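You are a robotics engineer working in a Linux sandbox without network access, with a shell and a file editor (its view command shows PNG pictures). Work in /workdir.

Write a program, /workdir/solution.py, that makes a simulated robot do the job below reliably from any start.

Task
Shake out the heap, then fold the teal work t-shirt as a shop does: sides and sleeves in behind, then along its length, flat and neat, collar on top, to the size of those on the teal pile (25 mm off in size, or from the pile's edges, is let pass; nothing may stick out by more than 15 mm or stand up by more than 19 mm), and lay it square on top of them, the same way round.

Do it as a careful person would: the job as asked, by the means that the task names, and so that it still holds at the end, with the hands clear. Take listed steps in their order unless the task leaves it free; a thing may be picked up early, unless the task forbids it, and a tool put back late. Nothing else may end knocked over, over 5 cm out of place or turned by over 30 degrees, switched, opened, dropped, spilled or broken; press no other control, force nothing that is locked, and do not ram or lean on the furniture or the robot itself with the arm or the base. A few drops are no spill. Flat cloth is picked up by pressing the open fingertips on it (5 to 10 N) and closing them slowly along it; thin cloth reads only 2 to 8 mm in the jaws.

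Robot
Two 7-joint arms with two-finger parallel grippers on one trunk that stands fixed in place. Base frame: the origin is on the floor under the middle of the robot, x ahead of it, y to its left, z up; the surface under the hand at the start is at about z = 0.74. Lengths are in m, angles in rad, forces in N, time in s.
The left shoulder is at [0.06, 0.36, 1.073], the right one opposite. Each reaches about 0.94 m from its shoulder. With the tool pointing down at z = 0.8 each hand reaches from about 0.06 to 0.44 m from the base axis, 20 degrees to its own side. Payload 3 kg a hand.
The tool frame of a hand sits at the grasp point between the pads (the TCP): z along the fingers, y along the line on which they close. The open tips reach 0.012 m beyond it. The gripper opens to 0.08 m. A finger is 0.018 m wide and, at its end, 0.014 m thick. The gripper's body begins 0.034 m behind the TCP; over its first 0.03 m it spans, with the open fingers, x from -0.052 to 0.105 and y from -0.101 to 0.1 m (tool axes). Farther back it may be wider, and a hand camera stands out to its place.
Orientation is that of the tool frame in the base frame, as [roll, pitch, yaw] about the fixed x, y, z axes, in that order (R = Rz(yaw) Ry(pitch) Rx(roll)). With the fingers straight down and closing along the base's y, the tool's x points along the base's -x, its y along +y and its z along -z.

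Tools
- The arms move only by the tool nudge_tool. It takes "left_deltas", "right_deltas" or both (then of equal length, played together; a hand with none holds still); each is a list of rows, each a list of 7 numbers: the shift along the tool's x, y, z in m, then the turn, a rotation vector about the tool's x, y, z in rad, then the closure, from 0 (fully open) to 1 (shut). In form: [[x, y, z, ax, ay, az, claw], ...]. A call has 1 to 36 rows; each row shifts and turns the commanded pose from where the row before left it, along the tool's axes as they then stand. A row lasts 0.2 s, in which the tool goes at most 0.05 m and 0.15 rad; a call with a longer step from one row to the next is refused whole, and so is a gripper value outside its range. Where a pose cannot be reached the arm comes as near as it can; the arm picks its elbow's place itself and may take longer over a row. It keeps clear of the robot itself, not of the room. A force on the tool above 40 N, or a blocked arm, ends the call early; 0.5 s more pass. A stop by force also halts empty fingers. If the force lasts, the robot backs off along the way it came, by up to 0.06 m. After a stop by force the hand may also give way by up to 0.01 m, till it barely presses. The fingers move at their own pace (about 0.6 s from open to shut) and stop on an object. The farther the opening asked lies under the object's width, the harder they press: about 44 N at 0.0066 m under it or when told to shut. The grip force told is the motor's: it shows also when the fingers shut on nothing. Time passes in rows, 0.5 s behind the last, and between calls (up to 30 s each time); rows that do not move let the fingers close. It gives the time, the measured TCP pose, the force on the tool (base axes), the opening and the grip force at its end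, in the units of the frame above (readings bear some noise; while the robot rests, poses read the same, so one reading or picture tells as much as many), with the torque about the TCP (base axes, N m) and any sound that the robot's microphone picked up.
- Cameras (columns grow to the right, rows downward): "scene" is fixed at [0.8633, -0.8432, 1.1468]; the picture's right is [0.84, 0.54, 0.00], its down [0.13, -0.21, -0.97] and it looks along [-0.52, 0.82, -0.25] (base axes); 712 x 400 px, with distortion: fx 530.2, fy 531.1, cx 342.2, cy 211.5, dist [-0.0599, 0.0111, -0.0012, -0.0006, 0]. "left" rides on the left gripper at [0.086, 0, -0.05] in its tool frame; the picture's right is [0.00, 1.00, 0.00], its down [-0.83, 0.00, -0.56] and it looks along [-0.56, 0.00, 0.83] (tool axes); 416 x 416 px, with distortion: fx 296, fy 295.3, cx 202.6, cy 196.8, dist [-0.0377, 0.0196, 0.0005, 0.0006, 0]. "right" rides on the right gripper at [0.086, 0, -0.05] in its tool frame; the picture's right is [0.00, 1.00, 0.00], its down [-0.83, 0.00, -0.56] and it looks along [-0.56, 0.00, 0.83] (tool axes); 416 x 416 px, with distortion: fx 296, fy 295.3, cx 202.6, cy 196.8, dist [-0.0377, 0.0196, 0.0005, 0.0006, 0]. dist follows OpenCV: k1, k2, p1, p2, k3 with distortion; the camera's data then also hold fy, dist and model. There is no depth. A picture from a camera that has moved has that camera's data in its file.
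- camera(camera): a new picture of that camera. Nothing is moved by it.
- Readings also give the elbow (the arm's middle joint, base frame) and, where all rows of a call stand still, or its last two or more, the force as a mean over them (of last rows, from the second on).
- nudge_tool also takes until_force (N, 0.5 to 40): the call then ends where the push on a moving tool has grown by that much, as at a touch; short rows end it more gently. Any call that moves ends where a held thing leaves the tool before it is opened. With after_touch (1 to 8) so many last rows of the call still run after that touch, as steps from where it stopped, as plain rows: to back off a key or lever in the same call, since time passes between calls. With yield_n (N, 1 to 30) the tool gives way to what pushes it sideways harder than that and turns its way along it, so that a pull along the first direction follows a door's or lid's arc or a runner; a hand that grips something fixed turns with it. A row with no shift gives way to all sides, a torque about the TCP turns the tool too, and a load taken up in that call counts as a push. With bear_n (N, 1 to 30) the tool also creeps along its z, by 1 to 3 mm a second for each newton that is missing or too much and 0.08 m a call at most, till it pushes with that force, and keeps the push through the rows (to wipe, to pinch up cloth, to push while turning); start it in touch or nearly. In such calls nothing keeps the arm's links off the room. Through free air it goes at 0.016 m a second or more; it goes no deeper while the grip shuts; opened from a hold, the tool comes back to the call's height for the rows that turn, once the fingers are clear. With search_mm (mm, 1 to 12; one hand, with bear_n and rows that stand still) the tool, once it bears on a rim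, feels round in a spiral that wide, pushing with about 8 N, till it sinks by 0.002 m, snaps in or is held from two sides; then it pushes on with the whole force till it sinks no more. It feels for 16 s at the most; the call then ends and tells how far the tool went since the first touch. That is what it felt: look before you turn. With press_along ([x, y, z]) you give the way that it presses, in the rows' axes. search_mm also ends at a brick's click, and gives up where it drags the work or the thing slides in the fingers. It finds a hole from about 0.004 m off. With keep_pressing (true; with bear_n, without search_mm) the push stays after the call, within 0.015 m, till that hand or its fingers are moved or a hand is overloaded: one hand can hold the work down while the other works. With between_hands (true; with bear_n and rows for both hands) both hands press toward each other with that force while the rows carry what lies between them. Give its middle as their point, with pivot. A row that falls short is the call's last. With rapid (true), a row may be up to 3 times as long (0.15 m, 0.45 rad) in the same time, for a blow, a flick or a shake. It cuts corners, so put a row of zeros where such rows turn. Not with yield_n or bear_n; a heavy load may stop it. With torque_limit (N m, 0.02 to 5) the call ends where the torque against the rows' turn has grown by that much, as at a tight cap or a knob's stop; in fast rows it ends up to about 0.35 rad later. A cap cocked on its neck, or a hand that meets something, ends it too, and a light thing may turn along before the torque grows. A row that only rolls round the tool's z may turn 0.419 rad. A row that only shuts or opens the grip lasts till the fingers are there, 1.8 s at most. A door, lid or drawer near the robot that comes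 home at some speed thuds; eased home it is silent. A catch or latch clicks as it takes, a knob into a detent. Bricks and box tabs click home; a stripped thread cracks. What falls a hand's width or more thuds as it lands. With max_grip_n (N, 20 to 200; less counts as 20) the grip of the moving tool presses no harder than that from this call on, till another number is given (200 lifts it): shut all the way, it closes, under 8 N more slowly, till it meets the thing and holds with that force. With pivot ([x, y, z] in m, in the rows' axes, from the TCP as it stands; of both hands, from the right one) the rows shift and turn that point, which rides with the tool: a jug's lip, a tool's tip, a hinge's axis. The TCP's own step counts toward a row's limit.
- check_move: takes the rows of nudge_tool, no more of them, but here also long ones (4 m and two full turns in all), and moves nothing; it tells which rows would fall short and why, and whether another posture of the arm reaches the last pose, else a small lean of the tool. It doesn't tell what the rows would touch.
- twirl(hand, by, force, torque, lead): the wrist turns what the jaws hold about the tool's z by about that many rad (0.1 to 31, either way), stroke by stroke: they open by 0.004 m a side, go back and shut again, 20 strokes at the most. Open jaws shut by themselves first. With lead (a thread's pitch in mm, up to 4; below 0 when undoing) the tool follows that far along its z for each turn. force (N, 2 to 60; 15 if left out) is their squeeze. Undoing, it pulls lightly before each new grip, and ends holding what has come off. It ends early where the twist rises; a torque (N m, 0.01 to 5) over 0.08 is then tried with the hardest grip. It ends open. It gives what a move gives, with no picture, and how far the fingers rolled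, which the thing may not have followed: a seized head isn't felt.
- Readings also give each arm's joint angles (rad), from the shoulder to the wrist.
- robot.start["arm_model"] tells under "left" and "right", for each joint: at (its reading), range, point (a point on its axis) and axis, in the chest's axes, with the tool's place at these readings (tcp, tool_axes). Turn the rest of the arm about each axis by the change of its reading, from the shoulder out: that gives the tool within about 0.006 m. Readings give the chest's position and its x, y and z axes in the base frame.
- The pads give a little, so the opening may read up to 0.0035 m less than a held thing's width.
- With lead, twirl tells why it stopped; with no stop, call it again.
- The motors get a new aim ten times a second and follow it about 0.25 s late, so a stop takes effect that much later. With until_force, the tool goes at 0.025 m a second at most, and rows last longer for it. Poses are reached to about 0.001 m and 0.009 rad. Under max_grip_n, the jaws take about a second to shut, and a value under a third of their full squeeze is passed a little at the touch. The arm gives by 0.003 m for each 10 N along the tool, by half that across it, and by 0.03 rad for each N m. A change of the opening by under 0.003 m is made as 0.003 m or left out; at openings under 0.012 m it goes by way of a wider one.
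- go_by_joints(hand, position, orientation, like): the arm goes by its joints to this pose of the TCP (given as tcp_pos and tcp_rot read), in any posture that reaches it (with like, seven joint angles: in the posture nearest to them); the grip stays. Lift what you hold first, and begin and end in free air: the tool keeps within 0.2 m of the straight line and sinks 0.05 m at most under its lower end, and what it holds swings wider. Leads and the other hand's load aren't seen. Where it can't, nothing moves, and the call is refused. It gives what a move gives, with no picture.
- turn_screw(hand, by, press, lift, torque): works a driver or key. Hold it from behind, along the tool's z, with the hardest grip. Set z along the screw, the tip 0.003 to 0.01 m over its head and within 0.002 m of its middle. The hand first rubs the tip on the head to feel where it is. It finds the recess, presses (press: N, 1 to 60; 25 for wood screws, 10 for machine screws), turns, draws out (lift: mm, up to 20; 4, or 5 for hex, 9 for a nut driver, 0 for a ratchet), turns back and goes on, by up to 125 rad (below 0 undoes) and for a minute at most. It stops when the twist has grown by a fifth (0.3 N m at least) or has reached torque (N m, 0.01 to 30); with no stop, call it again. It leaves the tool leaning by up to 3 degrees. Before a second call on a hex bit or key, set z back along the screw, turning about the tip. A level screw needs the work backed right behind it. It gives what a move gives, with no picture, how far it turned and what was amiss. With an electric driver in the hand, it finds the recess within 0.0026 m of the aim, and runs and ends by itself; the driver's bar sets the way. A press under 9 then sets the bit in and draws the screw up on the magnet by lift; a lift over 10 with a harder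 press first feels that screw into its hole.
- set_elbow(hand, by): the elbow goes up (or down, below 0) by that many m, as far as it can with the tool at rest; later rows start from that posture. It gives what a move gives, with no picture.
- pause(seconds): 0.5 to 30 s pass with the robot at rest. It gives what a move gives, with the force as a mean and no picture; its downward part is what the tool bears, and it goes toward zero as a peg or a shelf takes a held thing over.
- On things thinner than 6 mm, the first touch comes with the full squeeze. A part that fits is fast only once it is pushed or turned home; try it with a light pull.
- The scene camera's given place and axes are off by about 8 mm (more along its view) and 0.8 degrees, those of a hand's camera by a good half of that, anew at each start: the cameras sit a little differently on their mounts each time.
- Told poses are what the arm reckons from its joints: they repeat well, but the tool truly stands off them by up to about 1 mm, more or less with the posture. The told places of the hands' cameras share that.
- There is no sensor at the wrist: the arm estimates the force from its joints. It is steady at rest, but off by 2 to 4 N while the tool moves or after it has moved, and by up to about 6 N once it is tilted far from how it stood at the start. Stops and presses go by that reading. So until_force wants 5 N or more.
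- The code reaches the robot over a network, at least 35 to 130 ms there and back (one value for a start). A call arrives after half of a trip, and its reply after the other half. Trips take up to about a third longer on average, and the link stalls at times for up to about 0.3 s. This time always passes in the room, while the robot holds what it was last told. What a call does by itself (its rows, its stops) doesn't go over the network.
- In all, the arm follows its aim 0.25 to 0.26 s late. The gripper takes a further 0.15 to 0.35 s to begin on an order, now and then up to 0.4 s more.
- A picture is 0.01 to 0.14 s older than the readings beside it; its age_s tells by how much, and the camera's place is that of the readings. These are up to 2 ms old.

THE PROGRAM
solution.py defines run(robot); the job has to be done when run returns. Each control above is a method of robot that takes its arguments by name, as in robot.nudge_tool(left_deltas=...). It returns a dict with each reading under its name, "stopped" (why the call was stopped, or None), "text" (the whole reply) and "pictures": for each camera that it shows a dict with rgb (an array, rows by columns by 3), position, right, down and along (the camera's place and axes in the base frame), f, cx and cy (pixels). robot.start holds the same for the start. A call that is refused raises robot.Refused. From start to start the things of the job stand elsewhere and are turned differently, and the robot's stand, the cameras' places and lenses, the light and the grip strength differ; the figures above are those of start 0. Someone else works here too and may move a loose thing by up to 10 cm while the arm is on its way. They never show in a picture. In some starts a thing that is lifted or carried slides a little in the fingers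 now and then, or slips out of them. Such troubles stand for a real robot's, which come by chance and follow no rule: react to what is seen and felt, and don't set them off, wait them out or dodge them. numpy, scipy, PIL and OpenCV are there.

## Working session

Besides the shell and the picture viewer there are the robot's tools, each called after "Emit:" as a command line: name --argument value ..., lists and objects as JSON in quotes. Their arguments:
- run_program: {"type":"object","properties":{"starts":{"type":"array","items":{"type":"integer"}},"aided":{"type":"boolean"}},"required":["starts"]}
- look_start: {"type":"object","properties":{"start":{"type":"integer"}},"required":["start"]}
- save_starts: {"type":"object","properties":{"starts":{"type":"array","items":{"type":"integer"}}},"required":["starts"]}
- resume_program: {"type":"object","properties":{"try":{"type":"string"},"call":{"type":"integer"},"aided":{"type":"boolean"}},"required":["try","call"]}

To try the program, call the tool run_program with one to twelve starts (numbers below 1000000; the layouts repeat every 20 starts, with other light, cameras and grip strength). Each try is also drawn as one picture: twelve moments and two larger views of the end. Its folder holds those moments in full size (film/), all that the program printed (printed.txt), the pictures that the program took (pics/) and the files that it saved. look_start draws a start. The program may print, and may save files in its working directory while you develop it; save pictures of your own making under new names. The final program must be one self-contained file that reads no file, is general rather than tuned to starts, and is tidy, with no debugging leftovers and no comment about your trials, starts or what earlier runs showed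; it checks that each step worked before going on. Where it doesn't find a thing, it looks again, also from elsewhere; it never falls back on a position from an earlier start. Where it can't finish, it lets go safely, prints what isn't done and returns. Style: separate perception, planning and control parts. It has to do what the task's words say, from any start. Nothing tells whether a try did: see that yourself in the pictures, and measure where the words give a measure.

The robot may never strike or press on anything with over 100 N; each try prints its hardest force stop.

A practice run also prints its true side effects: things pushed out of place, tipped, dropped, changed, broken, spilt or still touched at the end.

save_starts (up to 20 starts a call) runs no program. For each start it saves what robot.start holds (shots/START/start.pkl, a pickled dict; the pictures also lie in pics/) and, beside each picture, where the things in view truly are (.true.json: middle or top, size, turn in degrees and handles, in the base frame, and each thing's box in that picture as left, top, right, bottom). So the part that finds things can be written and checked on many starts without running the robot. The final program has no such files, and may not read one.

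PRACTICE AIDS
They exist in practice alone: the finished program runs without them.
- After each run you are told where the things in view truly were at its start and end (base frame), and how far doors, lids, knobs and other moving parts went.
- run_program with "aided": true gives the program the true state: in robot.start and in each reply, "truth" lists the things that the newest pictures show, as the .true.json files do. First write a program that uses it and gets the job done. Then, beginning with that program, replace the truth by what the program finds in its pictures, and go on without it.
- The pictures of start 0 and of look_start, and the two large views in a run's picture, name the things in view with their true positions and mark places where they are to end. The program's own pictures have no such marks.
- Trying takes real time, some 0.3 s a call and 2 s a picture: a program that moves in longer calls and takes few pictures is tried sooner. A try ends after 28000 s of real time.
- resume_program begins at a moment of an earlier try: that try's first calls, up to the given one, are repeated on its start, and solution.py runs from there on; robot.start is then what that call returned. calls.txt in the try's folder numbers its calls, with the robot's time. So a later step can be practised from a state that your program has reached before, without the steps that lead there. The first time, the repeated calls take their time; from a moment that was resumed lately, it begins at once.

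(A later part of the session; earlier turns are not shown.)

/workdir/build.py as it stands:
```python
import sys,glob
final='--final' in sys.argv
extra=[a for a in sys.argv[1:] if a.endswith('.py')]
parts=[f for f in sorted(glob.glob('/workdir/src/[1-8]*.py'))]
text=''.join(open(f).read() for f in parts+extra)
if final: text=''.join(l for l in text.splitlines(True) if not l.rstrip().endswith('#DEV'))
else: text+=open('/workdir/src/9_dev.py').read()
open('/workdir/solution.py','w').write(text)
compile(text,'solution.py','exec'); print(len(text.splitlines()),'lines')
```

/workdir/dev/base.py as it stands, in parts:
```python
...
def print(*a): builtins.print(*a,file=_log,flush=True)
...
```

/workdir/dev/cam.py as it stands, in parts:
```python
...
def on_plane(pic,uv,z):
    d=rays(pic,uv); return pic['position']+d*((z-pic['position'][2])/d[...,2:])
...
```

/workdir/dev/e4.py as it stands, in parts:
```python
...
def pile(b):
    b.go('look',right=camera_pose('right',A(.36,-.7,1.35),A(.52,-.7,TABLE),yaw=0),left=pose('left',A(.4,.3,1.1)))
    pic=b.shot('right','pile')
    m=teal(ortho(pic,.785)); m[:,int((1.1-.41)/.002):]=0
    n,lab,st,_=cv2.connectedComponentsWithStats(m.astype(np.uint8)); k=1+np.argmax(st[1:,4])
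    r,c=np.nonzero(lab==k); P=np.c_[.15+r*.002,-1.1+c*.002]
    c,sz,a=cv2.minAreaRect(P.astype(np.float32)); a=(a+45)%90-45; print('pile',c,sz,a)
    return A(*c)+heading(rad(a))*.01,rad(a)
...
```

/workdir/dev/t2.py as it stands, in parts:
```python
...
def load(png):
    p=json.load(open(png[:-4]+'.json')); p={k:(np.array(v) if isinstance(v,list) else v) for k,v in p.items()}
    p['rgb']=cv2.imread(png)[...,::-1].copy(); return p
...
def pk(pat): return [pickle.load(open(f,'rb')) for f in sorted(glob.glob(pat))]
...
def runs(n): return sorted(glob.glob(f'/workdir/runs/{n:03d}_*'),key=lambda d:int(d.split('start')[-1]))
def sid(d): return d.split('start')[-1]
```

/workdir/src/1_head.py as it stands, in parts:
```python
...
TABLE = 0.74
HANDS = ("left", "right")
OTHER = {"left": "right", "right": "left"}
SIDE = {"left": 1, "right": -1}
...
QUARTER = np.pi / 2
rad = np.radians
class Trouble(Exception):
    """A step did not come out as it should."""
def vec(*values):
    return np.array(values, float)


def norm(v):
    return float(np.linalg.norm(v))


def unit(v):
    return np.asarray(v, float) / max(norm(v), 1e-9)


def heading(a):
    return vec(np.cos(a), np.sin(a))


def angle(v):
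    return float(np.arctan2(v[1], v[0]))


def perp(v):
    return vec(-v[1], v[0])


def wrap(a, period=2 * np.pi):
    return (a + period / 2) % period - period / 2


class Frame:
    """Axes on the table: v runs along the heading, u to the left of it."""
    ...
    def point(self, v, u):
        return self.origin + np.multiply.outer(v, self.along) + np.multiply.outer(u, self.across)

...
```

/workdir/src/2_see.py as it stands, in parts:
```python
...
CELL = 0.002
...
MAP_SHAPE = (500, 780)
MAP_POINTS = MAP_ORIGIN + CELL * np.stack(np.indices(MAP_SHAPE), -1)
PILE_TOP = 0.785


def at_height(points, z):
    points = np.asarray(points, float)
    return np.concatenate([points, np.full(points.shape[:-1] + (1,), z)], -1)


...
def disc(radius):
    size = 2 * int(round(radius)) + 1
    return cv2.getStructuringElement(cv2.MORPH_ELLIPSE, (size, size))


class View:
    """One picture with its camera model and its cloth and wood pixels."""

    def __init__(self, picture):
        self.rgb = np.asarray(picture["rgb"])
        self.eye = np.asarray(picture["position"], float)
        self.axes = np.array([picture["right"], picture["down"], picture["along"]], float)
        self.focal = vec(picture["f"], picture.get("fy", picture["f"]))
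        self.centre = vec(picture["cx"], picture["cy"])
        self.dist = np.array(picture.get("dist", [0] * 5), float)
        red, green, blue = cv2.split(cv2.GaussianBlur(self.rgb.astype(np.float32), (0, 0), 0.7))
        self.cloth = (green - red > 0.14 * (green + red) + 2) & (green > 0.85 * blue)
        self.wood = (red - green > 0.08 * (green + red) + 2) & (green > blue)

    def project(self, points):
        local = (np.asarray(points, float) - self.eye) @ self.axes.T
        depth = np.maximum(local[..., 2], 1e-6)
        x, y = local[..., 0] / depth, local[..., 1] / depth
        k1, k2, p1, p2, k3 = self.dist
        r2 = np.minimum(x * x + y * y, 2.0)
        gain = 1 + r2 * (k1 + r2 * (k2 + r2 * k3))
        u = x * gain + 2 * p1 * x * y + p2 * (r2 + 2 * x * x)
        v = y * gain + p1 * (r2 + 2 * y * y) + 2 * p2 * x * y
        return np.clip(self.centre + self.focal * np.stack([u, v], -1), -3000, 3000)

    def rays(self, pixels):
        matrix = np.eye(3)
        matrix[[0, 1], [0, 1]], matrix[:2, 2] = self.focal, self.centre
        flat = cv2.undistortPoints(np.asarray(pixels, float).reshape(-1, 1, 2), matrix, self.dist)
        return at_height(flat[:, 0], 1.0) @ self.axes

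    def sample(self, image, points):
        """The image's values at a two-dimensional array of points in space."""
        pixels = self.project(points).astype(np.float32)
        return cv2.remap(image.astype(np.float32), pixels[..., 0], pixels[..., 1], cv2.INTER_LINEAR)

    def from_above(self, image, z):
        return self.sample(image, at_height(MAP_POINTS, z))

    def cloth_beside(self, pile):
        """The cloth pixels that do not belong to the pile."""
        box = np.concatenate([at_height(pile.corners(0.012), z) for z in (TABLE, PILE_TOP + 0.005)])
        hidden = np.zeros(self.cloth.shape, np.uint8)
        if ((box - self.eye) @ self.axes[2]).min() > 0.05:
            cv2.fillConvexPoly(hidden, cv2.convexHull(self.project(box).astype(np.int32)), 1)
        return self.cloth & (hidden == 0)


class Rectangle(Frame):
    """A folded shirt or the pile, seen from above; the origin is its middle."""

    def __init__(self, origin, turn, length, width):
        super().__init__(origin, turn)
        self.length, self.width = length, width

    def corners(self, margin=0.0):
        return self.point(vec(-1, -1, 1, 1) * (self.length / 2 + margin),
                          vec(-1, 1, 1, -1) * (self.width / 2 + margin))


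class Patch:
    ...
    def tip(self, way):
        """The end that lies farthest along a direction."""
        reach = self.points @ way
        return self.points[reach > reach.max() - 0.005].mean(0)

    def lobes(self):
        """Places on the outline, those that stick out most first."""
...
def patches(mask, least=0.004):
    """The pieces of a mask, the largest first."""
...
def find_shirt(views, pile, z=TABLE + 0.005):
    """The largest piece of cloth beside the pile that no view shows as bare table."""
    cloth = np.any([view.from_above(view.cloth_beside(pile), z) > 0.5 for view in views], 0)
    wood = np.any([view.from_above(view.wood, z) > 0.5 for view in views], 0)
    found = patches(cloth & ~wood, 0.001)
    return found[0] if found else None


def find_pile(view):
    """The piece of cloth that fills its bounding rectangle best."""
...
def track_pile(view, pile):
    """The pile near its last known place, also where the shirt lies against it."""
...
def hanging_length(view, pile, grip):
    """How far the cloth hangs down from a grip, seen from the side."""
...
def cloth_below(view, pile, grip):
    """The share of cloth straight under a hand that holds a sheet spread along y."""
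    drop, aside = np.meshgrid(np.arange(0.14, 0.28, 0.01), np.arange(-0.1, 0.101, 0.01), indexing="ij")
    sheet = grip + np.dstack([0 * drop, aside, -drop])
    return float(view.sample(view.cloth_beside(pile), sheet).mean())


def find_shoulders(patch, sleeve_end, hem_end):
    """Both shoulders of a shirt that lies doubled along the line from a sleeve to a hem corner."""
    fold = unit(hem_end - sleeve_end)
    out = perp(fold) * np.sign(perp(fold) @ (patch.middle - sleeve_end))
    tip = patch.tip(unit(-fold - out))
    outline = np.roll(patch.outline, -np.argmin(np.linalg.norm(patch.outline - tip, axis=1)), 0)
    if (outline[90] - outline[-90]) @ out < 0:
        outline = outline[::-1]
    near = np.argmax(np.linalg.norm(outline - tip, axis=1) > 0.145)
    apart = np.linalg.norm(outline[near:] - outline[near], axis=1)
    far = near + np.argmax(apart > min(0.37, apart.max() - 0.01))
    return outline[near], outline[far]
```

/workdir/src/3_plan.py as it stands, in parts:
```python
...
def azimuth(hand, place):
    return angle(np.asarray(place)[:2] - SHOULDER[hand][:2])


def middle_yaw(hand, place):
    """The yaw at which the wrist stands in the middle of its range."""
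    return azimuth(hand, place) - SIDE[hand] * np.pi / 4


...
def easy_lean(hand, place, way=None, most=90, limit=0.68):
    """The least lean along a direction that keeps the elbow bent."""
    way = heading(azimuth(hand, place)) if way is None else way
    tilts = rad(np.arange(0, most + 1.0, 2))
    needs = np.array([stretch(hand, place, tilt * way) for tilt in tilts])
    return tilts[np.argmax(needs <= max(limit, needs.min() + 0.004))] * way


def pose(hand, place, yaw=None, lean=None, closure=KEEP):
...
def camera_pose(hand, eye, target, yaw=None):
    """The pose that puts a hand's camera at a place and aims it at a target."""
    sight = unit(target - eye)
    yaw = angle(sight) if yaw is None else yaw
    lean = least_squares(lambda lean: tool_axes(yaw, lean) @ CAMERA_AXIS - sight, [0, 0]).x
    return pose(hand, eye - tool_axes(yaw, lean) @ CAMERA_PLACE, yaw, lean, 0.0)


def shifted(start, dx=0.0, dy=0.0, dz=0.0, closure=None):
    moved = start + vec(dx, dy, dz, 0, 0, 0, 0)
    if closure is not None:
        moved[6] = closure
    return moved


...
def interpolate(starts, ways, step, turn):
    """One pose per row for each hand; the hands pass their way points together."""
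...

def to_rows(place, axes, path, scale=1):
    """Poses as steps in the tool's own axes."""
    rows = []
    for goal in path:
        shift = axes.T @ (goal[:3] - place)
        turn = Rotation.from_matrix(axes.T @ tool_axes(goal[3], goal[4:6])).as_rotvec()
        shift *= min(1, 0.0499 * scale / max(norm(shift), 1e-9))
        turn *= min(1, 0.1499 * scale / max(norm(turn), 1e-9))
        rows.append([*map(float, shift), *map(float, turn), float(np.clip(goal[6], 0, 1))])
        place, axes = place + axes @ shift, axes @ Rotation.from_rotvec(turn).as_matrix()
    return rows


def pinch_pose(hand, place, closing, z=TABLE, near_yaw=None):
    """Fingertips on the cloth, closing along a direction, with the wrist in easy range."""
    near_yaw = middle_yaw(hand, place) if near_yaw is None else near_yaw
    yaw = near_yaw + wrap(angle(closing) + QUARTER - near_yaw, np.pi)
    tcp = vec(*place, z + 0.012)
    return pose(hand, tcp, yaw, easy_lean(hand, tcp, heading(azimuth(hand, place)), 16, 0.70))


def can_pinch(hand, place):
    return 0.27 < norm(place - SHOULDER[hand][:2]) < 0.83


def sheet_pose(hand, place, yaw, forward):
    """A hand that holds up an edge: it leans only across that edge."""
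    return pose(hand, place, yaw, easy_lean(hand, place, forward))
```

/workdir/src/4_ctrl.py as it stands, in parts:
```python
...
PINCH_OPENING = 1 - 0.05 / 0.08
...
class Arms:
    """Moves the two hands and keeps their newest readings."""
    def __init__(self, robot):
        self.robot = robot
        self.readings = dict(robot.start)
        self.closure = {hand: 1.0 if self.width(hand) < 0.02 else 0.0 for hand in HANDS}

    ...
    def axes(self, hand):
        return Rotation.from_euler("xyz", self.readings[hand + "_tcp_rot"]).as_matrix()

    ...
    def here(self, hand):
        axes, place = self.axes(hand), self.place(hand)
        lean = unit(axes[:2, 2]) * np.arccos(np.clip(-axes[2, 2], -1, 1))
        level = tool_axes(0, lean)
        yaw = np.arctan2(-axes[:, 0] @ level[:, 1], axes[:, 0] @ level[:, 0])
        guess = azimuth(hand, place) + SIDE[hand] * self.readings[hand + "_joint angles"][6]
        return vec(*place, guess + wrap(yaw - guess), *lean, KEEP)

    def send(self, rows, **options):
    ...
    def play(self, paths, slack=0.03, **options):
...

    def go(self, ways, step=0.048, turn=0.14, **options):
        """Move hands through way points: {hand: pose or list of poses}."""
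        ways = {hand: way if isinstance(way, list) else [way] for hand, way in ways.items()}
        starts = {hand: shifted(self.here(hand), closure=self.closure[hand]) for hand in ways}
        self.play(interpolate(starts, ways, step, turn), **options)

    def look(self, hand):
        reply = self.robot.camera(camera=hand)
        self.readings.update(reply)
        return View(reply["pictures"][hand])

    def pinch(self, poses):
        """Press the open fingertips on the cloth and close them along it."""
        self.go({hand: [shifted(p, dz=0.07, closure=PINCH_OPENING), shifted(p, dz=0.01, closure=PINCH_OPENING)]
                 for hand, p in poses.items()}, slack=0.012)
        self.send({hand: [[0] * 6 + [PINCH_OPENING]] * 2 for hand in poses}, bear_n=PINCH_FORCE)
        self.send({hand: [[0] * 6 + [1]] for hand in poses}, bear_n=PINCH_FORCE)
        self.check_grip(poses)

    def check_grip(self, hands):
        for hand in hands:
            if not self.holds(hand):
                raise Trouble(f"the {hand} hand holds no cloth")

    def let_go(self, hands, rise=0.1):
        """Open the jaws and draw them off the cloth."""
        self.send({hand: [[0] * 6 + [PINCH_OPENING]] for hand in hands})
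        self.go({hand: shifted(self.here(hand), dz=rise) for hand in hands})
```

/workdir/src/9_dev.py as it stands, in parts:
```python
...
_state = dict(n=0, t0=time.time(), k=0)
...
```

View /workdir/dev/v.png

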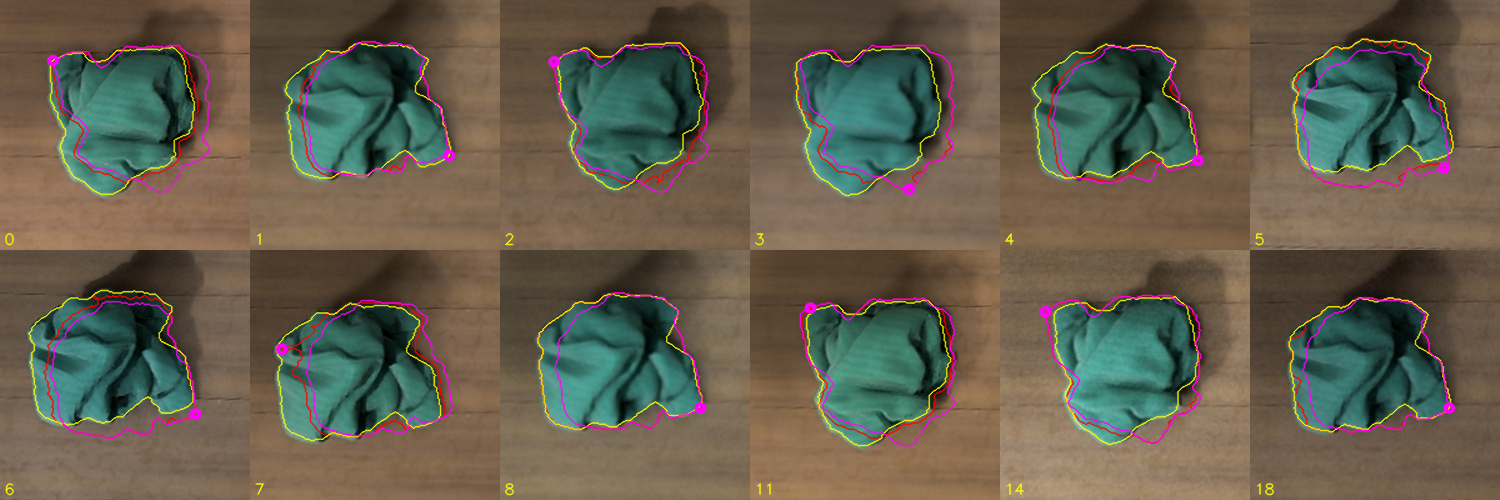

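```bash
cd /workdir; python3 - <<'E'
import re
s=open('src/2_see.py').read()
old=s[s.index('class View:'):s.index('    def project(self')]
new='''class View:
    """One picture with its camera model and its cloth pixels."""

    def __init__(self, picture, mount=np.zeros(6)):
        self.rgb = np.asarray(picture["rgb"])
        self.told_eye = np.asarray(picture["position"], float)
        self.told_axes = np.array([picture["right"], picture["down"], picture["along"]], float)
        self.focal = vec(picture["f"], picture.get("fy", picture["f"]))
        self.centre = vec(picture["cx"], picture["cy"])
        self.dist = np.array(picture.get("dist", [0] * 5), float)
        self.remount(mount)
        red, green, blue = cv2.split(cv2.GaussianBlur(self.rgb.astype(np.float32), (0, 0), 0.7))
        self.cloth = (green - red > 0.14 * (green + red) + 2) & (green > 0.85 * blue)
        rows, columns = np.indices(self.cloth.shape)
        self.clear = (rows < self.centre[1] + 0.26 * self.focal[1]) | (abs(columns - self.centre[0]) < 0.27 * self.focal[0])

    def remount(self, mount):
        """Correct the told camera place by a shift and a turn in the camera's own axes."""
        self.eye = self.told_eye + mount[:3] @ self.told_axes
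        self.axes = Rotation.from_rotvec(mount[3:]).as_matrix().T @ self.told_axes

'''
s=s.replace(old,new)
old=s[s.index('    def rays(self'):s.index('    def sample(self')]
new='''    def on_plane(self, pixels, z):
        matrix = np.eye(3)
        matrix[[0, 1], [0, 1]], matrix[:2, 2] = self.focal, self.centre
        flat = cv2.undistortPoints(np.asarray(pixels, float).reshape(-1, 1, 2), matrix, self.dist)
        rays = at_height(flat[:, 0], 1.0) @ self.axes
        return self.eye[:2] + rays[:, :2] * (z - self.eye[2]) / rays[:, 2:]

'''
s=s.replace(old,new)
old=s[s.index('    def cloth_beside(self'):s.index('class Rectangle')]
new='''    def beside(self, pile):
        """The pixels that do not show the pile."""
        box = np.concatenate([at_height(pile.corners(0.012), z) for z in (TABLE, PILE_TOP + 0.005)])
        hidden = np.zeros(self.cloth.shape, np.uint8)
        if ((box - self.eye) @ self.axes[2]).min() > 0.05:
            cv2.fillConvexPoly(hidden, cv2.convexHull(self.project(box).astype(np.int32)), 1)
        return hidden == 0

    def grain(self):
        """The fine pattern of the table top on the map, and where it can be seen."""
        bare = cv2.erode((self.clear & ~self.cloth).astype(np.uint8), disc(5))
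        seen = (self.from_above(bare, TABLE) > 0.99) & ON_TABLE
        shade = self.from_above(np.log(self.rgb.mean(2) + 8), TABLE)
        weight = seen.astype(np.float32)
        fine, broad = (cv2.GaussianBlur(shade * weight, (0, 0), s) / (cv2.GaussianBlur(weight, (0, 0), s) + 1e-6)
                       for s in (0.9, 5))
        return np.clip(fine - broad, -0.06, 0.06) * weight, seen


def match_grain(first, second, search):
    """Places of the table top that two grain maps both show: (place, place, weight matrix)."""
    half = 28
    for row in range(half + search, MAP_SHAPE[0] - half - search, half):
        for column in range(half + search, MAP_SHAPE[1] - half - search, half):
            inner = np.s_[row - half:row + half + 1, column - half:column + half + 1]
            outer = np.s_[row - half - search:row + half + search + 1, column - half - search:column + half + search + 1]
            if (first[1][inner] & second[1][inner]).mean() < 0.7:
                continue
            score = cv2.matchTemplate(second[0][outer], first[0][inner], cv2.TM_CCOEFF_NORMED)
            _, best, _, (c, r) = cv2.minMaxLoc(score)
            if best < 0.4 or min(r, c) < 1 or max(r, c) >= 2 * search:
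                continue
            near = score[r - 1:r + 2, c - 1:c + 2]
            slope = vec(near[2, 1] - near[0, 1], near[1, 2] - near[1, 0]) / 2
            bend = np.maximum(2 * best - vec(near[2, 1] + near[0, 1], near[1, 2] + near[1, 0]), 1e-3)
            shift = vec(r, c) - search + slope / bend
            yield MAP_POINTS[row, column], MAP_POINTS[row, column] + CELL * shift, np.sqrt(bend / 0.2)


def calibrate(views):
    """The mount correction under which the views of one camera agree on the table's grain."""
    mount = np.zeros(6)
    for search in (16, 5):
        grains = [view.grain() for view in views]
        pairs = []
        for i, j in zip(*np.triu_indices(len(views), 1)):
            found = list(match_grain(grains[i], grains[j], search))
            if found:
                a, b, weights = map(np.array, zip(*found))
                pairs.append((views[i], views[i].project(at_height(a, TABLE)),
                              views[j], views[j].project(at_height(b, TABLE)), weights))

        def misfit(trial):
            for view in views:
                view.remount(trial)
            gaps = [((one.on_plane(p, TABLE) - two.on_plane(q, TABLE)) * w).ravel() for one, p, two, q, w in pairs]
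            return np.concatenate(gaps + [0.001 * trial / MOUNT_SPREAD])

        for scale in (0.004, 0.0007):
            mount = least_squares(misfit, mount, loss="cauchy", f_scale=scale, x_scale=MOUNT_SPREAD).x
        r = misfit(mount)
        dbg('calib', mount[:3] * 1e3, np.degrees(mount[3:]), [len(p[1]) for p in pairs], np.percentile(abs(r), [50, 80]) * 1e3)  #DEV
    return mount


'''
s=s.replace(old,new)
s=s.replace('PILE_TOP = 0.785\n','''ON_TABLE = (abs(MAP_POINTS[..., 0] - 0.68) < 0.4) & (MAP_POINTS[..., 1] < 0.17)
MOUNT_SPREAD = vec(0.004, 0.004, 0.004, 0.008, 0.008, 0.008)
PILE_TOP = 0.785
''')
old=s[s.index('    cloth = np.any([view.from_above(view.cloth_beside'):s.index('    return found[0] if found else None')]
new='''    cloth, bare = np.zeros((2, *MAP_SHAPE), bool)
    for view in views:
        cloth |= view.from_above(view.cloth & view.beside(pile), z) > 0.5
        bare |= view.from_above(~view.cloth & view.clear & view.beside(pile), z) > 0.5
    found = patches(cloth & ~bare, 0.001)
'''
s=s.replace(old,new).replace('view.cloth_beside(pile)','view.cloth & view.beside(pile)')
open('src/2_see.py','w').write(s)
E
cat > /tmp/a.py <<'E'
exec(open('/workdir/dev/t2.py').read())
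import time
def dbg(*a,**k): print('   ',*a)
for s in [0,1,9,11,18]:
    V={}
    for h in HANDS:
        vs=[View(p) for p in pk(f'/workdir/runs/010_start{s}/p*_cal_{h}.pkl')]
        t=time.time(); m=calibrate(vs); V[h]=(vs,m)
    print(s,time.time()-t)
    def cross():
        f=list(match_grain(V['left'][0][0].grain(),V['right'][0][0].grain(),16)); a,b,w=map(np.array,zip(*f))
        return len(a),np.median(b-a,0)*1e3,np.percentile(abs(b-a),75,0)*1e3
    print('after',cross())
    pp=pk(f'/workdir/runs/010_start{s}/p*_pile_*.pkl')[0]; pile=find_pile(View(pp,V['right'][1])); print(pile.origin,np.degrees(pile.turn),pile.length,pile.width)
    print([(t['centre'],t['yaw']+90) for t in json.load(open(f'/workdir/shots/{s}/pics/000_scene.true.json'))['things'] if 'folded' in t['name']][:1])
    for h in HANDS:
        for v in V[h][0]: v.remount(np.zeros(6))
    print('before',cross())
E
python3 /tmp/a.py
```

```text
    calib [-0.008 -4.051  0.965] [-0.018  0.218 -0.453] [60, 42, 41, 38, 37, 35] [0.233 0.543]
    calib [ 0.219 -4.106  0.756] [-0.018  0.186 -0.376] [62, 40, 40, 38, 37, 34] [0.187 0.405]
    calib [ 0.675 -0.302  0.421] [-0.04  -0.288 -0.318] [63, 44, 44, 37, 35, 29] [0.208 0.433]
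    calib [ 0.837 -0.363  0.041] [-0.05  -0.308 -0.286] [68, 44, 43, 34, 35, 26] [0.194 0.409]
0 0.7967588901519775
after (74, array([-1.556,  2.34 ]), array([ 2.196, 13.54 ]))
[ 0.492 -0.738] -3.5763473510742205 0.3536849021911621 0.2808270752429962
[([0.501, -0.737, 0.778], -4.0)]
before (76, array([-4.323,  8.809]), array([ 5.641, 16.48 ]))
    calib [-3.117  0.54   8.275] [-0.343 -0.129  0.256] [61, 41, 40, 38, 37, 35] [0.201 0.457]
    calib [-2.969  0.498  8.176] [-0.348 -0.146  0.264] [63, 39, 38, 38, 36, 35] [0.174 0.336]
    calib [ 0.77   1.863 -0.459] [-0.584  0.017 -0.026] [66, 49, 48, 37, 39, 31] [0.233 0.497]
    calib [ 0.728  1.668 -0.857] [-0.604  0.018  0.012] [70, 45, 49, 34, 39, 28] [0.192 0.416]
1 0.775475263595581
after (76, array([-0.21 ,  1.626]), array([ 0.782, 12.559]))
[ 0.521 -0.746] 3.1798300743102965 0.35511910915374756 0.2812329828739166
[([0.529, -0.747, 0.778], 5.0)]
before (70, array([-5.18 , -1.326]), array([ 8.146, 12.585]))
    calib [2.009 3.283 4.295] [-0.258 -0.586  0.166] [64, 41, 40, 38, 36, 36] [0.205 0.479]
    calib [2.073 3.284 4.005] [-0.268 -0.582  0.081] [67, 40, 40, 38, 36, 35] [0.166 0.355]
    calib [3.271 7.887 9.547] [-0.173 -0.164 -0.114] [67, 51, 45, 39, 40, 31] [0.225 0.493]
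    calib [3.361 7.791 9.432] [-0.185 -0.177 -0.069] [68, 44, 47, 34, 38, 29] [0.23  0.493]
9 0.7694756984710693
after (77, array([1.449, 2.027]), array([ 3.132, 11.972]))
[ 0.501 -0.746] 4.398720741271978 0.35709884762763977 0.2827032804489136
[([0.506, -0.747, 0.778], 5.0)]
before (74, array([-1.629, -4.336]), array([ 3.849, 10.158]))
    calib [-1.315 -5.629 -6.533] [ 0.096 -0.173 -0.378] [62, 41, 40, 41, 36, 35] [0.218 0.454]
    calib [-1.124 -5.668 -6.839] [ 0.093 -0.201 -0.307] [63, 41, 41, 38, 36, 33] [0.168 0.391]
    calib [ 1.975 -2.748  5.007] [ 0.078  0.282 -0.06 ] [65, 46, 44, 35, 33, 26] [0.225 0.458]
    calib [ 1.887 -2.775  5.004] [ 0.08   0.296 -0.095] [64, 45, 43, 34, 32, 25] [0.229 0.436]
11 0.7650918960571289
after (76, array([-0.307,  1.778]), array([1.22, 8.46]))
[ 0.483 -0.74 ] 5.710525512695316 0.35443222522735596 0.28159546852111816
[([0.489, -0.74, 0.778], 7.0)]
before (76, array([ -2.755, -10.793]), array([ 4.407, 14.956]))
    calib [-2.011 -2.564 -0.878] [-0.194 -0.164  0.236] [63, 41, 39, 39, 36, 37] [0.252 0.503]
    calib [-1.951 -2.68  -0.922] [-0.203 -0.179  0.29 ] [61, 40, 38, 38, 35, 35] [0.222 0.445]
    calib [-4.928 -2.903 -4.173] [-0.378  0.45  -0.244] [65, 43, 47, 37, 41, 29] [0.215 0.515]
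    calib [-4.888 -3.097 -4.575] [-0.398  0.439 -0.226] [69, 39, 46, 36, 39, 33] [0.184 0.457]
18 0.785266637802124
after (74, array([0.02 , 0.002]), array([ 0.824, 10.639]))
[ 0.464 -0.704] 2.4895577430725084 0.35505586862564087 0.2846006751060486
[([0.469, -0.703, 0.778], 3.0)]
before (72, array([-2.072, -5.307]), array([ 3.926, 17.44 ]))
```

```bash
cd /workdir; python3 - <<'E'
s=open('src/2_see.py').read()
old=s[s.index('def find_shoulders'):]
s=s.replace(old,'')
open('src/2_see.py','w').write(s)
s=open('src/3_plan.py').read()
s=s.replace('''def to_rows(''','''def calmed(path, rows):
    """A path averaged over one swing of the hanging cloth, so that it leaves no swing behind."""
    padded = np.array([path[0]] * (rows - 1) + list(path) + [path[-1]] * (rows - 1))
    return [padded[k:k + rows].mean(0) for k in range(len(path) + rows - 1)]


def to_rows(''')
s=s.replace('''def pinch_pose(hand, place, closing, z=TABLE, near_yaw=None):
    """Fingertips on the cloth, closing along a direction, with the wrist in easy range."""
    near_yaw = middle_yaw(hand, place) if near_yaw is None else near_yaw
    yaw = near_yaw + wrap(angle(closing) + QUARTER - near_yaw, np.pi)
    tcp = vec(*place, z + 0.012)
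    return pose(hand, tcp, yaw, easy_lean(hand, tcp, heading(azimuth(hand, place)), 16, 0.70))
''','''def pinch_pose(hand, place, closing, near_yaw=None):
    """Fingertips on the cloth, closing along a direction, with the wrist in easy range.

    Far out the hand has to lean. It then closes across its reach with the camera on the high side,
    so that both fingertips and nothing else meet the table."""
    tcp = vec(*place, TABLE + 0.012)
    lean = easy_lean(hand, tcp, most=34, limit=0.70)
    if norm(lean) > rad(5):
        return pose(hand, tcp, azimuth(hand, place) + np.pi, lean)
    near_yaw = middle_yaw(hand, place) if near_yaw is None else near_yaw
    return pose(hand, tcp, near_yaw + wrap(angle(closing) + QUARTER - near_yaw, np.pi), 0)
''')
s=s.replace('''< 0.83
''','''< 0.87
''')
open('src/3_plan.py','w').write(s)
s=open('src/4_ctrl.py').read()
s=s.replace('''        self.closure = {hand: 1.0 if''','''        self.mounts = {hand: np.zeros(6) for hand in HANDS}
        self.closure = {hand: 1.0 if''')
s=s.replace('return View(reply["pictures"][hand])','return View(reply["pictures"][hand], self.mounts[hand])')
s=s.replace('''turn=0.14, **options):''','''turn=0.14, calm=0, **options):''')
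s=s.replace('''        self.play(interpolate(starts, ways, step, turn), **options)''','''        paths = interpolate(starts, ways, step, turn)
        if calm:
            paths = {hand: calmed([starts[hand]] + path, calm)[1:] for hand, path in paths.items()}
        self.play(paths, **options)''')
s=s.replace('''        self.send({hand: [[0] * 6 + [PINCH_OPENING]] for hand in hands})
        self.go({hand: shifted(self.here(hand), dz=rise) for hand in hands})
''','''        heights = [0.001, 0.002, 0.003, 0.004, 0.005, 0.02, *np.linspace(0.02, rise, 2 + int(rise / 0.05))[1:]]
        self.play({hand: [shifted(self.here(hand), dz=dz, closure=PINCH_OPENING) for dz in heights] for hand in hands})
''')
open('src/4_ctrl.py','w').write(s)
E
cat > src/5_job.py <<'E'
# ------------------------------------------------------------------- the job

FOLDING_PLACE = Frame((0.25, -0.14), rad(10))
MIDDLE_Y = -0.12
DIAGONAL = 0.69
SWING_ROWS = 7


class Job:
    def __init__(self, robot):
        self.arms = Arms(robot)
        self.pile = None
        self.views = []

    def calibrate(self):
        """Find how each hand camera sits on its mount, from four views of the table."""
        views = {hand: [] for hand in HANDS}
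        for eye, target, yaw in [((0.35, 0.18, 1.15), (0.5, 0.2), 40), ((0.62, 0.2, 1.2), (0.5, 0.2), -160),
                                 ((0.5, 0.3, 1.25), (0.52, 0.1), -70), ((0.38, 0.22, 1.4), (0.55, 0.12), 0)]:
            self.arms.go({hand: camera_pose(hand, vec(eye[0], MIDDLE_Y + SIDE[hand] * eye[1], eye[2]),
                                            vec(target[0], MIDDLE_Y + SIDE[hand] * target[1], TABLE),
                                            SIDE[hand] * rad(yaw)) for hand in HANDS})
            for hand in HANDS:
                views[hand].append(self.arms.look(hand))
        self.arms.mounts = {hand: calibrate(views[hand]) for hand in HANDS}
        dbg('mounts', mounts=self.arms.mounts)  #DEV

    def survey(self):
        """Look down with both cameras; returns the shirt's patch."""
        arms = self.arms
        arms.go({"left": camera_pose("left", vec(0.40, 0.02, 1.42), vec(0.64, -0.08, TABLE), 0),
                 "right": camera_pose("right", vec(0.40, -0.42, 1.42), vec(0.62, -0.44, TABLE), 0)})
        self.views = [arms.look(hand) for hand in HANDS]
        self.pile = track_pile(self.views[1], self.pile) if self.pile else find_pile(self.views[1])
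        if self.pile is None:
            raise Trouble("the pile is not in sight")
        return self.shirt_in(self.views)

    def shirt_in(self, views):
        shirt = find_shirt(views, self.pile)
        if shirt is None:
            raise Trouble("the shirt is not in sight")
        dbg('shirt', self.pile.origin, self.pile.turn, shirt.area, shirt=shirt.outline, pile=self.pile.corners())  #DEV
        return shirt

    def pinch_tip(self, hand, shirt, tip):
        inward = shirt.inward(tip)
        dbg('tip', hand, tip, inward, marks=[tip])  #DEV
        self.arms.pinch({hand: pinch_pose(hand, tip + 0.02 * inward, inward)})

    def take_lobe(self, shirt):
        for place in shirt.lobes():
            for hand in ("right", "left"):
                if can_pinch(hand, place):
                    self.pinch_tip(hand, shirt, place)
                    return hand
        raise Trouble("the shirt is out of reach")

    def hang(self, hand, over):
        """Lift the shirt clear of the table; returns the length that hangs down."""
        arms, other = self.arms, OTHER[hand]
        grip = vec(0.52, MIDDLE_Y - 0.02, 1.6)
        watch = camera_pose(other, vec(0.36, grip[1] + 0.62 * SIDE[other], 1.05), vec(*grip[:2], 1.05))
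        arms.go({hand: [pose(hand, vec(*over, max(arms.place(hand)[2], 1.0))), pose(hand, grip, lean=rad(80))],
                 other: [shifted(arms.here(other), dz=0.1 * (arms.place(other)[2] < 1.1)), watch]}, calm=SWING_ROWS)
        arms.check_grip([hand])
        length = hanging_length(arms.look(other), self.pile, arms.place(hand))
        dbg('length', hand, length)  #DEV
        if length < 0.15:
            raise Trouble("the shirt does not hang from the hand")
        return length

    def take_lowest(self, hand, length):
        """Trail the lowest tip onto the table and pinch it with the other hand."""
        arms, other = self.arms, OTHER[hand]
        way = vec(0, SIDE[hand])
        spot = vec(0.55, MIDDLE_Y) - 0.1 * way
        touch = pose(hand, vec(*spot, TABLE + length + 0.02))
        trailed = pose(hand, vec(*(spot + 0.38 * way), TABLE + max(length - 0.2, 0.15)))
        watch = camera_pose(other, vec(*(spot - 0.1 * way), 1.2), vec(*(spot + 0.07 * way), TABLE), angle(way))
        arms.go({hand: [touch, trailed], other: [arms.here(other), watch]}, calm=SWING_ROWS)
        shirt = self.shirt_in([arms.look(other)])
        self.pinch_tip(other, shirt, shirt.tip(-way))

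    def pair(self, x, z, apart, y=MIDDLE_Y):
        """Both hands side by side, with the cloth between them."""
        return {hand: pose(hand, vec(x, y + SIDE[hand] * apart / 2, z), 0) for hand in HANDS}

    def carry(self, pairs, **options):
        self.arms.go({hand: [pair[hand] for pair in pairs] for hand in HANDS}, **options)

    def raised(self):
        return {hand: shifted(self.arms.here(hand), dz=0.15 * (self.arms.place(hand)[2] < 0.85)) for hand in HANDS}

    def tighten(self, most):
        """Move the hands apart till the cloth is taut; returns how far apart they should stay."""
        arms = self.arms
        way = unit(arms.place("left") - arms.place("right"))
        arms.go({hand: shifted(arms.here(hand), *(SIDE[hand] * most / 2 * way)) for hand in HANDS},
                slack=1, until_force=5)
        arms.check_grip(HANDS)
        apart = norm(arms.place("left") - arms.place("right")) - 0.012
        dbg('apart', apart)  #DEV
        return apart

    def diagonal_to_sleeves(self, length):
        """From a sleeve and the opposite hem corner, change the hem corner for the other sleeve."""
        arms, apart = self.arms, length - 0.06
        self.carry([self.raised(), self.pair(0.78, 1.24, apart)], calm=6)
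        arms.check_grip(HANDS)
        share = {hand: cloth_below(arms.look(hand), self.pile, arms.place(hand)) for hand in HANDS}
        dbg('share', share)  #DEV
        keeper = max(HANDS, key=share.get)
        free = OTHER[keeper]
        self.carry([self.pair(0.78, 1.18, apart), self.pair(0.40, 0.94, apart), self.pair(0.36, 0.84, apart - 0.02)])
        arms.let_go([free])
        arms.go({free: camera_pose(free, vec(0.45, MIDDLE_Y + SIDE[free] * 0.2, 1.35),
                                   vec(0.6, MIDDLE_Y + SIDE[free] * 0.1, TABLE), 0)})
        shirt = self.shirt_in([arms.look(free)])
        self.pinch_tip(free, shirt, shirt.tip(unit(vec(1, 0.6 * SIDE[free]))))

    def show_hem(self):
        """Hold the shirt by its sleeves and trail its hem out on the table."""
        self.carry([self.raised(), self.pair(0.62, 1.32, 0.57)])
        apart = self.tighten(0.14)
        self.carry([self.pair(0.86, 1.3, apart)], calm=6)
        self.carry([self.pair(0.86, 1.23, apart), self.pair(0.42, 1.0, apart), self.pair(0.35, 0.84, apart - 0.05)])
        self.arms.let_go(HANDS)

    def lay_by_hem(self, shirt):
        """Take both hem corners, shake the shirt out and lay it with its collar toward the robot."""
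        arms, place = self.arms, FOLDING_PLACE
        corners = {hand: shirt.tip(unit(vec(1, SIDE[hand]))) for hand in HANDS}
        across = unit(corners["left"] - corners["right"])
        down = -perp(across)
        grips = {hand: corners[hand] - 0.018 * down - 0.015 * SIDE[hand] * across for hand in HANDS}
        dbg('hem', corners, marks=list(corners.values()))  #DEV
        arms.pinch({hand: pinch_pose(hand, grips[hand], across, angle(down) - SIDE[hand] * np.pi) for hand in HANDS})

        def held(v, z, apart):
            return {hand: sheet_pose(hand, vec(*place.point(v, SIDE[hand] * apart / 2), z),
                                     place.turn + np.pi, place.along) for hand in HANDS}

        self.carry([self.raised(), held(0.2, 1.42, norm(grips["left"] - grips["right"]) - 0.02)], calm=SWING_ROWS)
        apart = self.tighten(0.12)
        flicks = [held(0.2, z, apart) for z in (1.5, 1.5, 1.39, 1.39) * 2 + (1.42,)]
        arms.play({hand: [shifted(f[hand], closure=1) for f in flicks] for hand in HANDS}, rapid=True)
        start, dip = [(-0.04, 0.1), (-0.04, 0.2), (0.0, 0.04)][_state['rng'].integers(3)]  #DEV
        dbg('variant', start, dip)  #DEV
        self.carry([held(start, 1.42, apart)], calm=SWING_ROWS)
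        low = TABLE + 0.61 - dip
        self.carry([held(v, z, apart) for v, z in np.linspace((start, low), (0.6, TABLE + 0.04), 8)])
        arms.check_grip(HANDS)
        arms.let_go(HANDS)

    def open_out(self):
        arms = self.arms
        shirt = self.survey()
        hand, over = self.take_lobe(shirt), shirt.middle
        for _ in range(4):
            length = self.hang(hand, over)
            self.take_lowest(hand, length)
            if length > DIAGONAL:
                break
            over = (arms.place("left") + arms.place("right"))[:2] / 2
            arms.go({hand: pose(hand, vec(*arms.place(hand)[:2], TABLE + 0.1))})
            arms.let_go([hand])
            hand = OTHER[hand]
        self.diagonal_to_sleeves(length)
        self.show_hem()
        self.lay_by_hem(self.survey())
        self.survey()


def run(robot):
    job = Job(robot)
    try:
        job.calibrate()
        job.open_out()
        job.arms.go({'left': camera_pose('left', vec(.3, -.13, 1.05), vec(.32, -.13, TABLE), -QUARTER), 'right': pose('right', vec(.45, -.6, 1.2))})  #DEV
        job.arms.look('left')  #DEV
    except Trouble as trouble:
        print("Not done:", trouble)
E
python3 build.py; cat > /tmp/a.py <<'E'
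exec(open('/workdir/dev/t2.py').read())
for d in runs(11):
    vs=[View(p) for p in pk(d+'/p00[23]_survey*')]
    pile=find_pile(vs[1]); sh=find_shirt(vs,pile); print(sid(d),sh.lobes()[:2])
E
python3 /tmp/a.py
```

```text
759 lines
0 [array([ 0.448, -0.362]), array([ 0.596, -0.326])]
1 [array([ 0.442, -0.172]), array([ 0.598, -0.14 ])]
2 [array([ 0.438, -0.35 ]), array([ 0.596, -0.33 ])]
3 [array([ 0.446, -0.368]), array([ 0.594, -0.334])]
4 [array([ 0.606, -0.144]), array([ 0.452, -0.172])]
5 [array([ 0.598, -0.136]), array([ 0.616, -0.354])]
6 [array([ 0.626, -0.348]), array([ 0.592, -0.142])]
7 [array([ 0.62, -0.15]), array([ 0.462, -0.18 ])]
8 [array([ 0.446, -0.166]), array([ 0.598, -0.13 ])]
11 [array([ 0.446, -0.348]), array([ 0.6  , -0.336])]
14 [array([ 0.444, -0.358]), array([ 0.598, -0.34 ])]
18 [array([ 0.612, -0.144]), array([ 0.452, -0.17 ])]
```

```bash
cd /workdir; for r in 0.09 0.12; do sed -i -E "s/kernel = disc\(0\.[0-9]+ \/ CELL\)/kernel = disc($r \/ CELL)/" src/2_see.py; python3 /tmp/a.py | cut -c1-32 | tr '\n' ' '; echo; done; python3 build.py
```

```text
0 [array([ 0.448, -0.362]), arra 1 [array([ 0.594, -0.136]), arra 2 [array([ 0.446, -0.358]), arra 3 [array([ 0.446, -0.368]), arra 4 [array([ 0.598, -0.136]), arra 5 [array([ 0.596, -0.134]), arra 6 [array([ 0.592, -0.142]), arra 7 [array([ 0.618, -0.148]), arra 8 [array([ 0.598, -0.13 ]), arra 11 [array([ 0.454, -0.358]), arr 14 [array([ 0.448, -0.362]), arr 18 [array([ 0.604, -0.136]), arr 
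0 [array([ 0.448, -0.362]), arra 1 [array([ 0.594, -0.136]), arra 2 [array([ 0.446, -0.358]), arra 3 [array([ 0.446, -0.368]), arra 4 [array([ 0.598, -0.136]), arra 5 [array([ 0.596, -0.134]), arra 6 [array([ 0.592, -0.142]), arra 7 [array([ 0.618, -0.148]), arra 8 [array([ 0.598, -0.13 ]), arra 11 [array([ 0.454, -0.358]), arr 14 [array([ 0.448, -0.362]), arr 18 [array([ 0.604, -0.136]), arr 
759 lines
```

```bash
cd /workdir; sed -i -E "s/kernel = disc\(0\.[0-9]+ \/ CELL\)/kernel = disc(0.1 \/ CELL)/" src/2_see.py; python3 build.py
```

```text
759 lines
```

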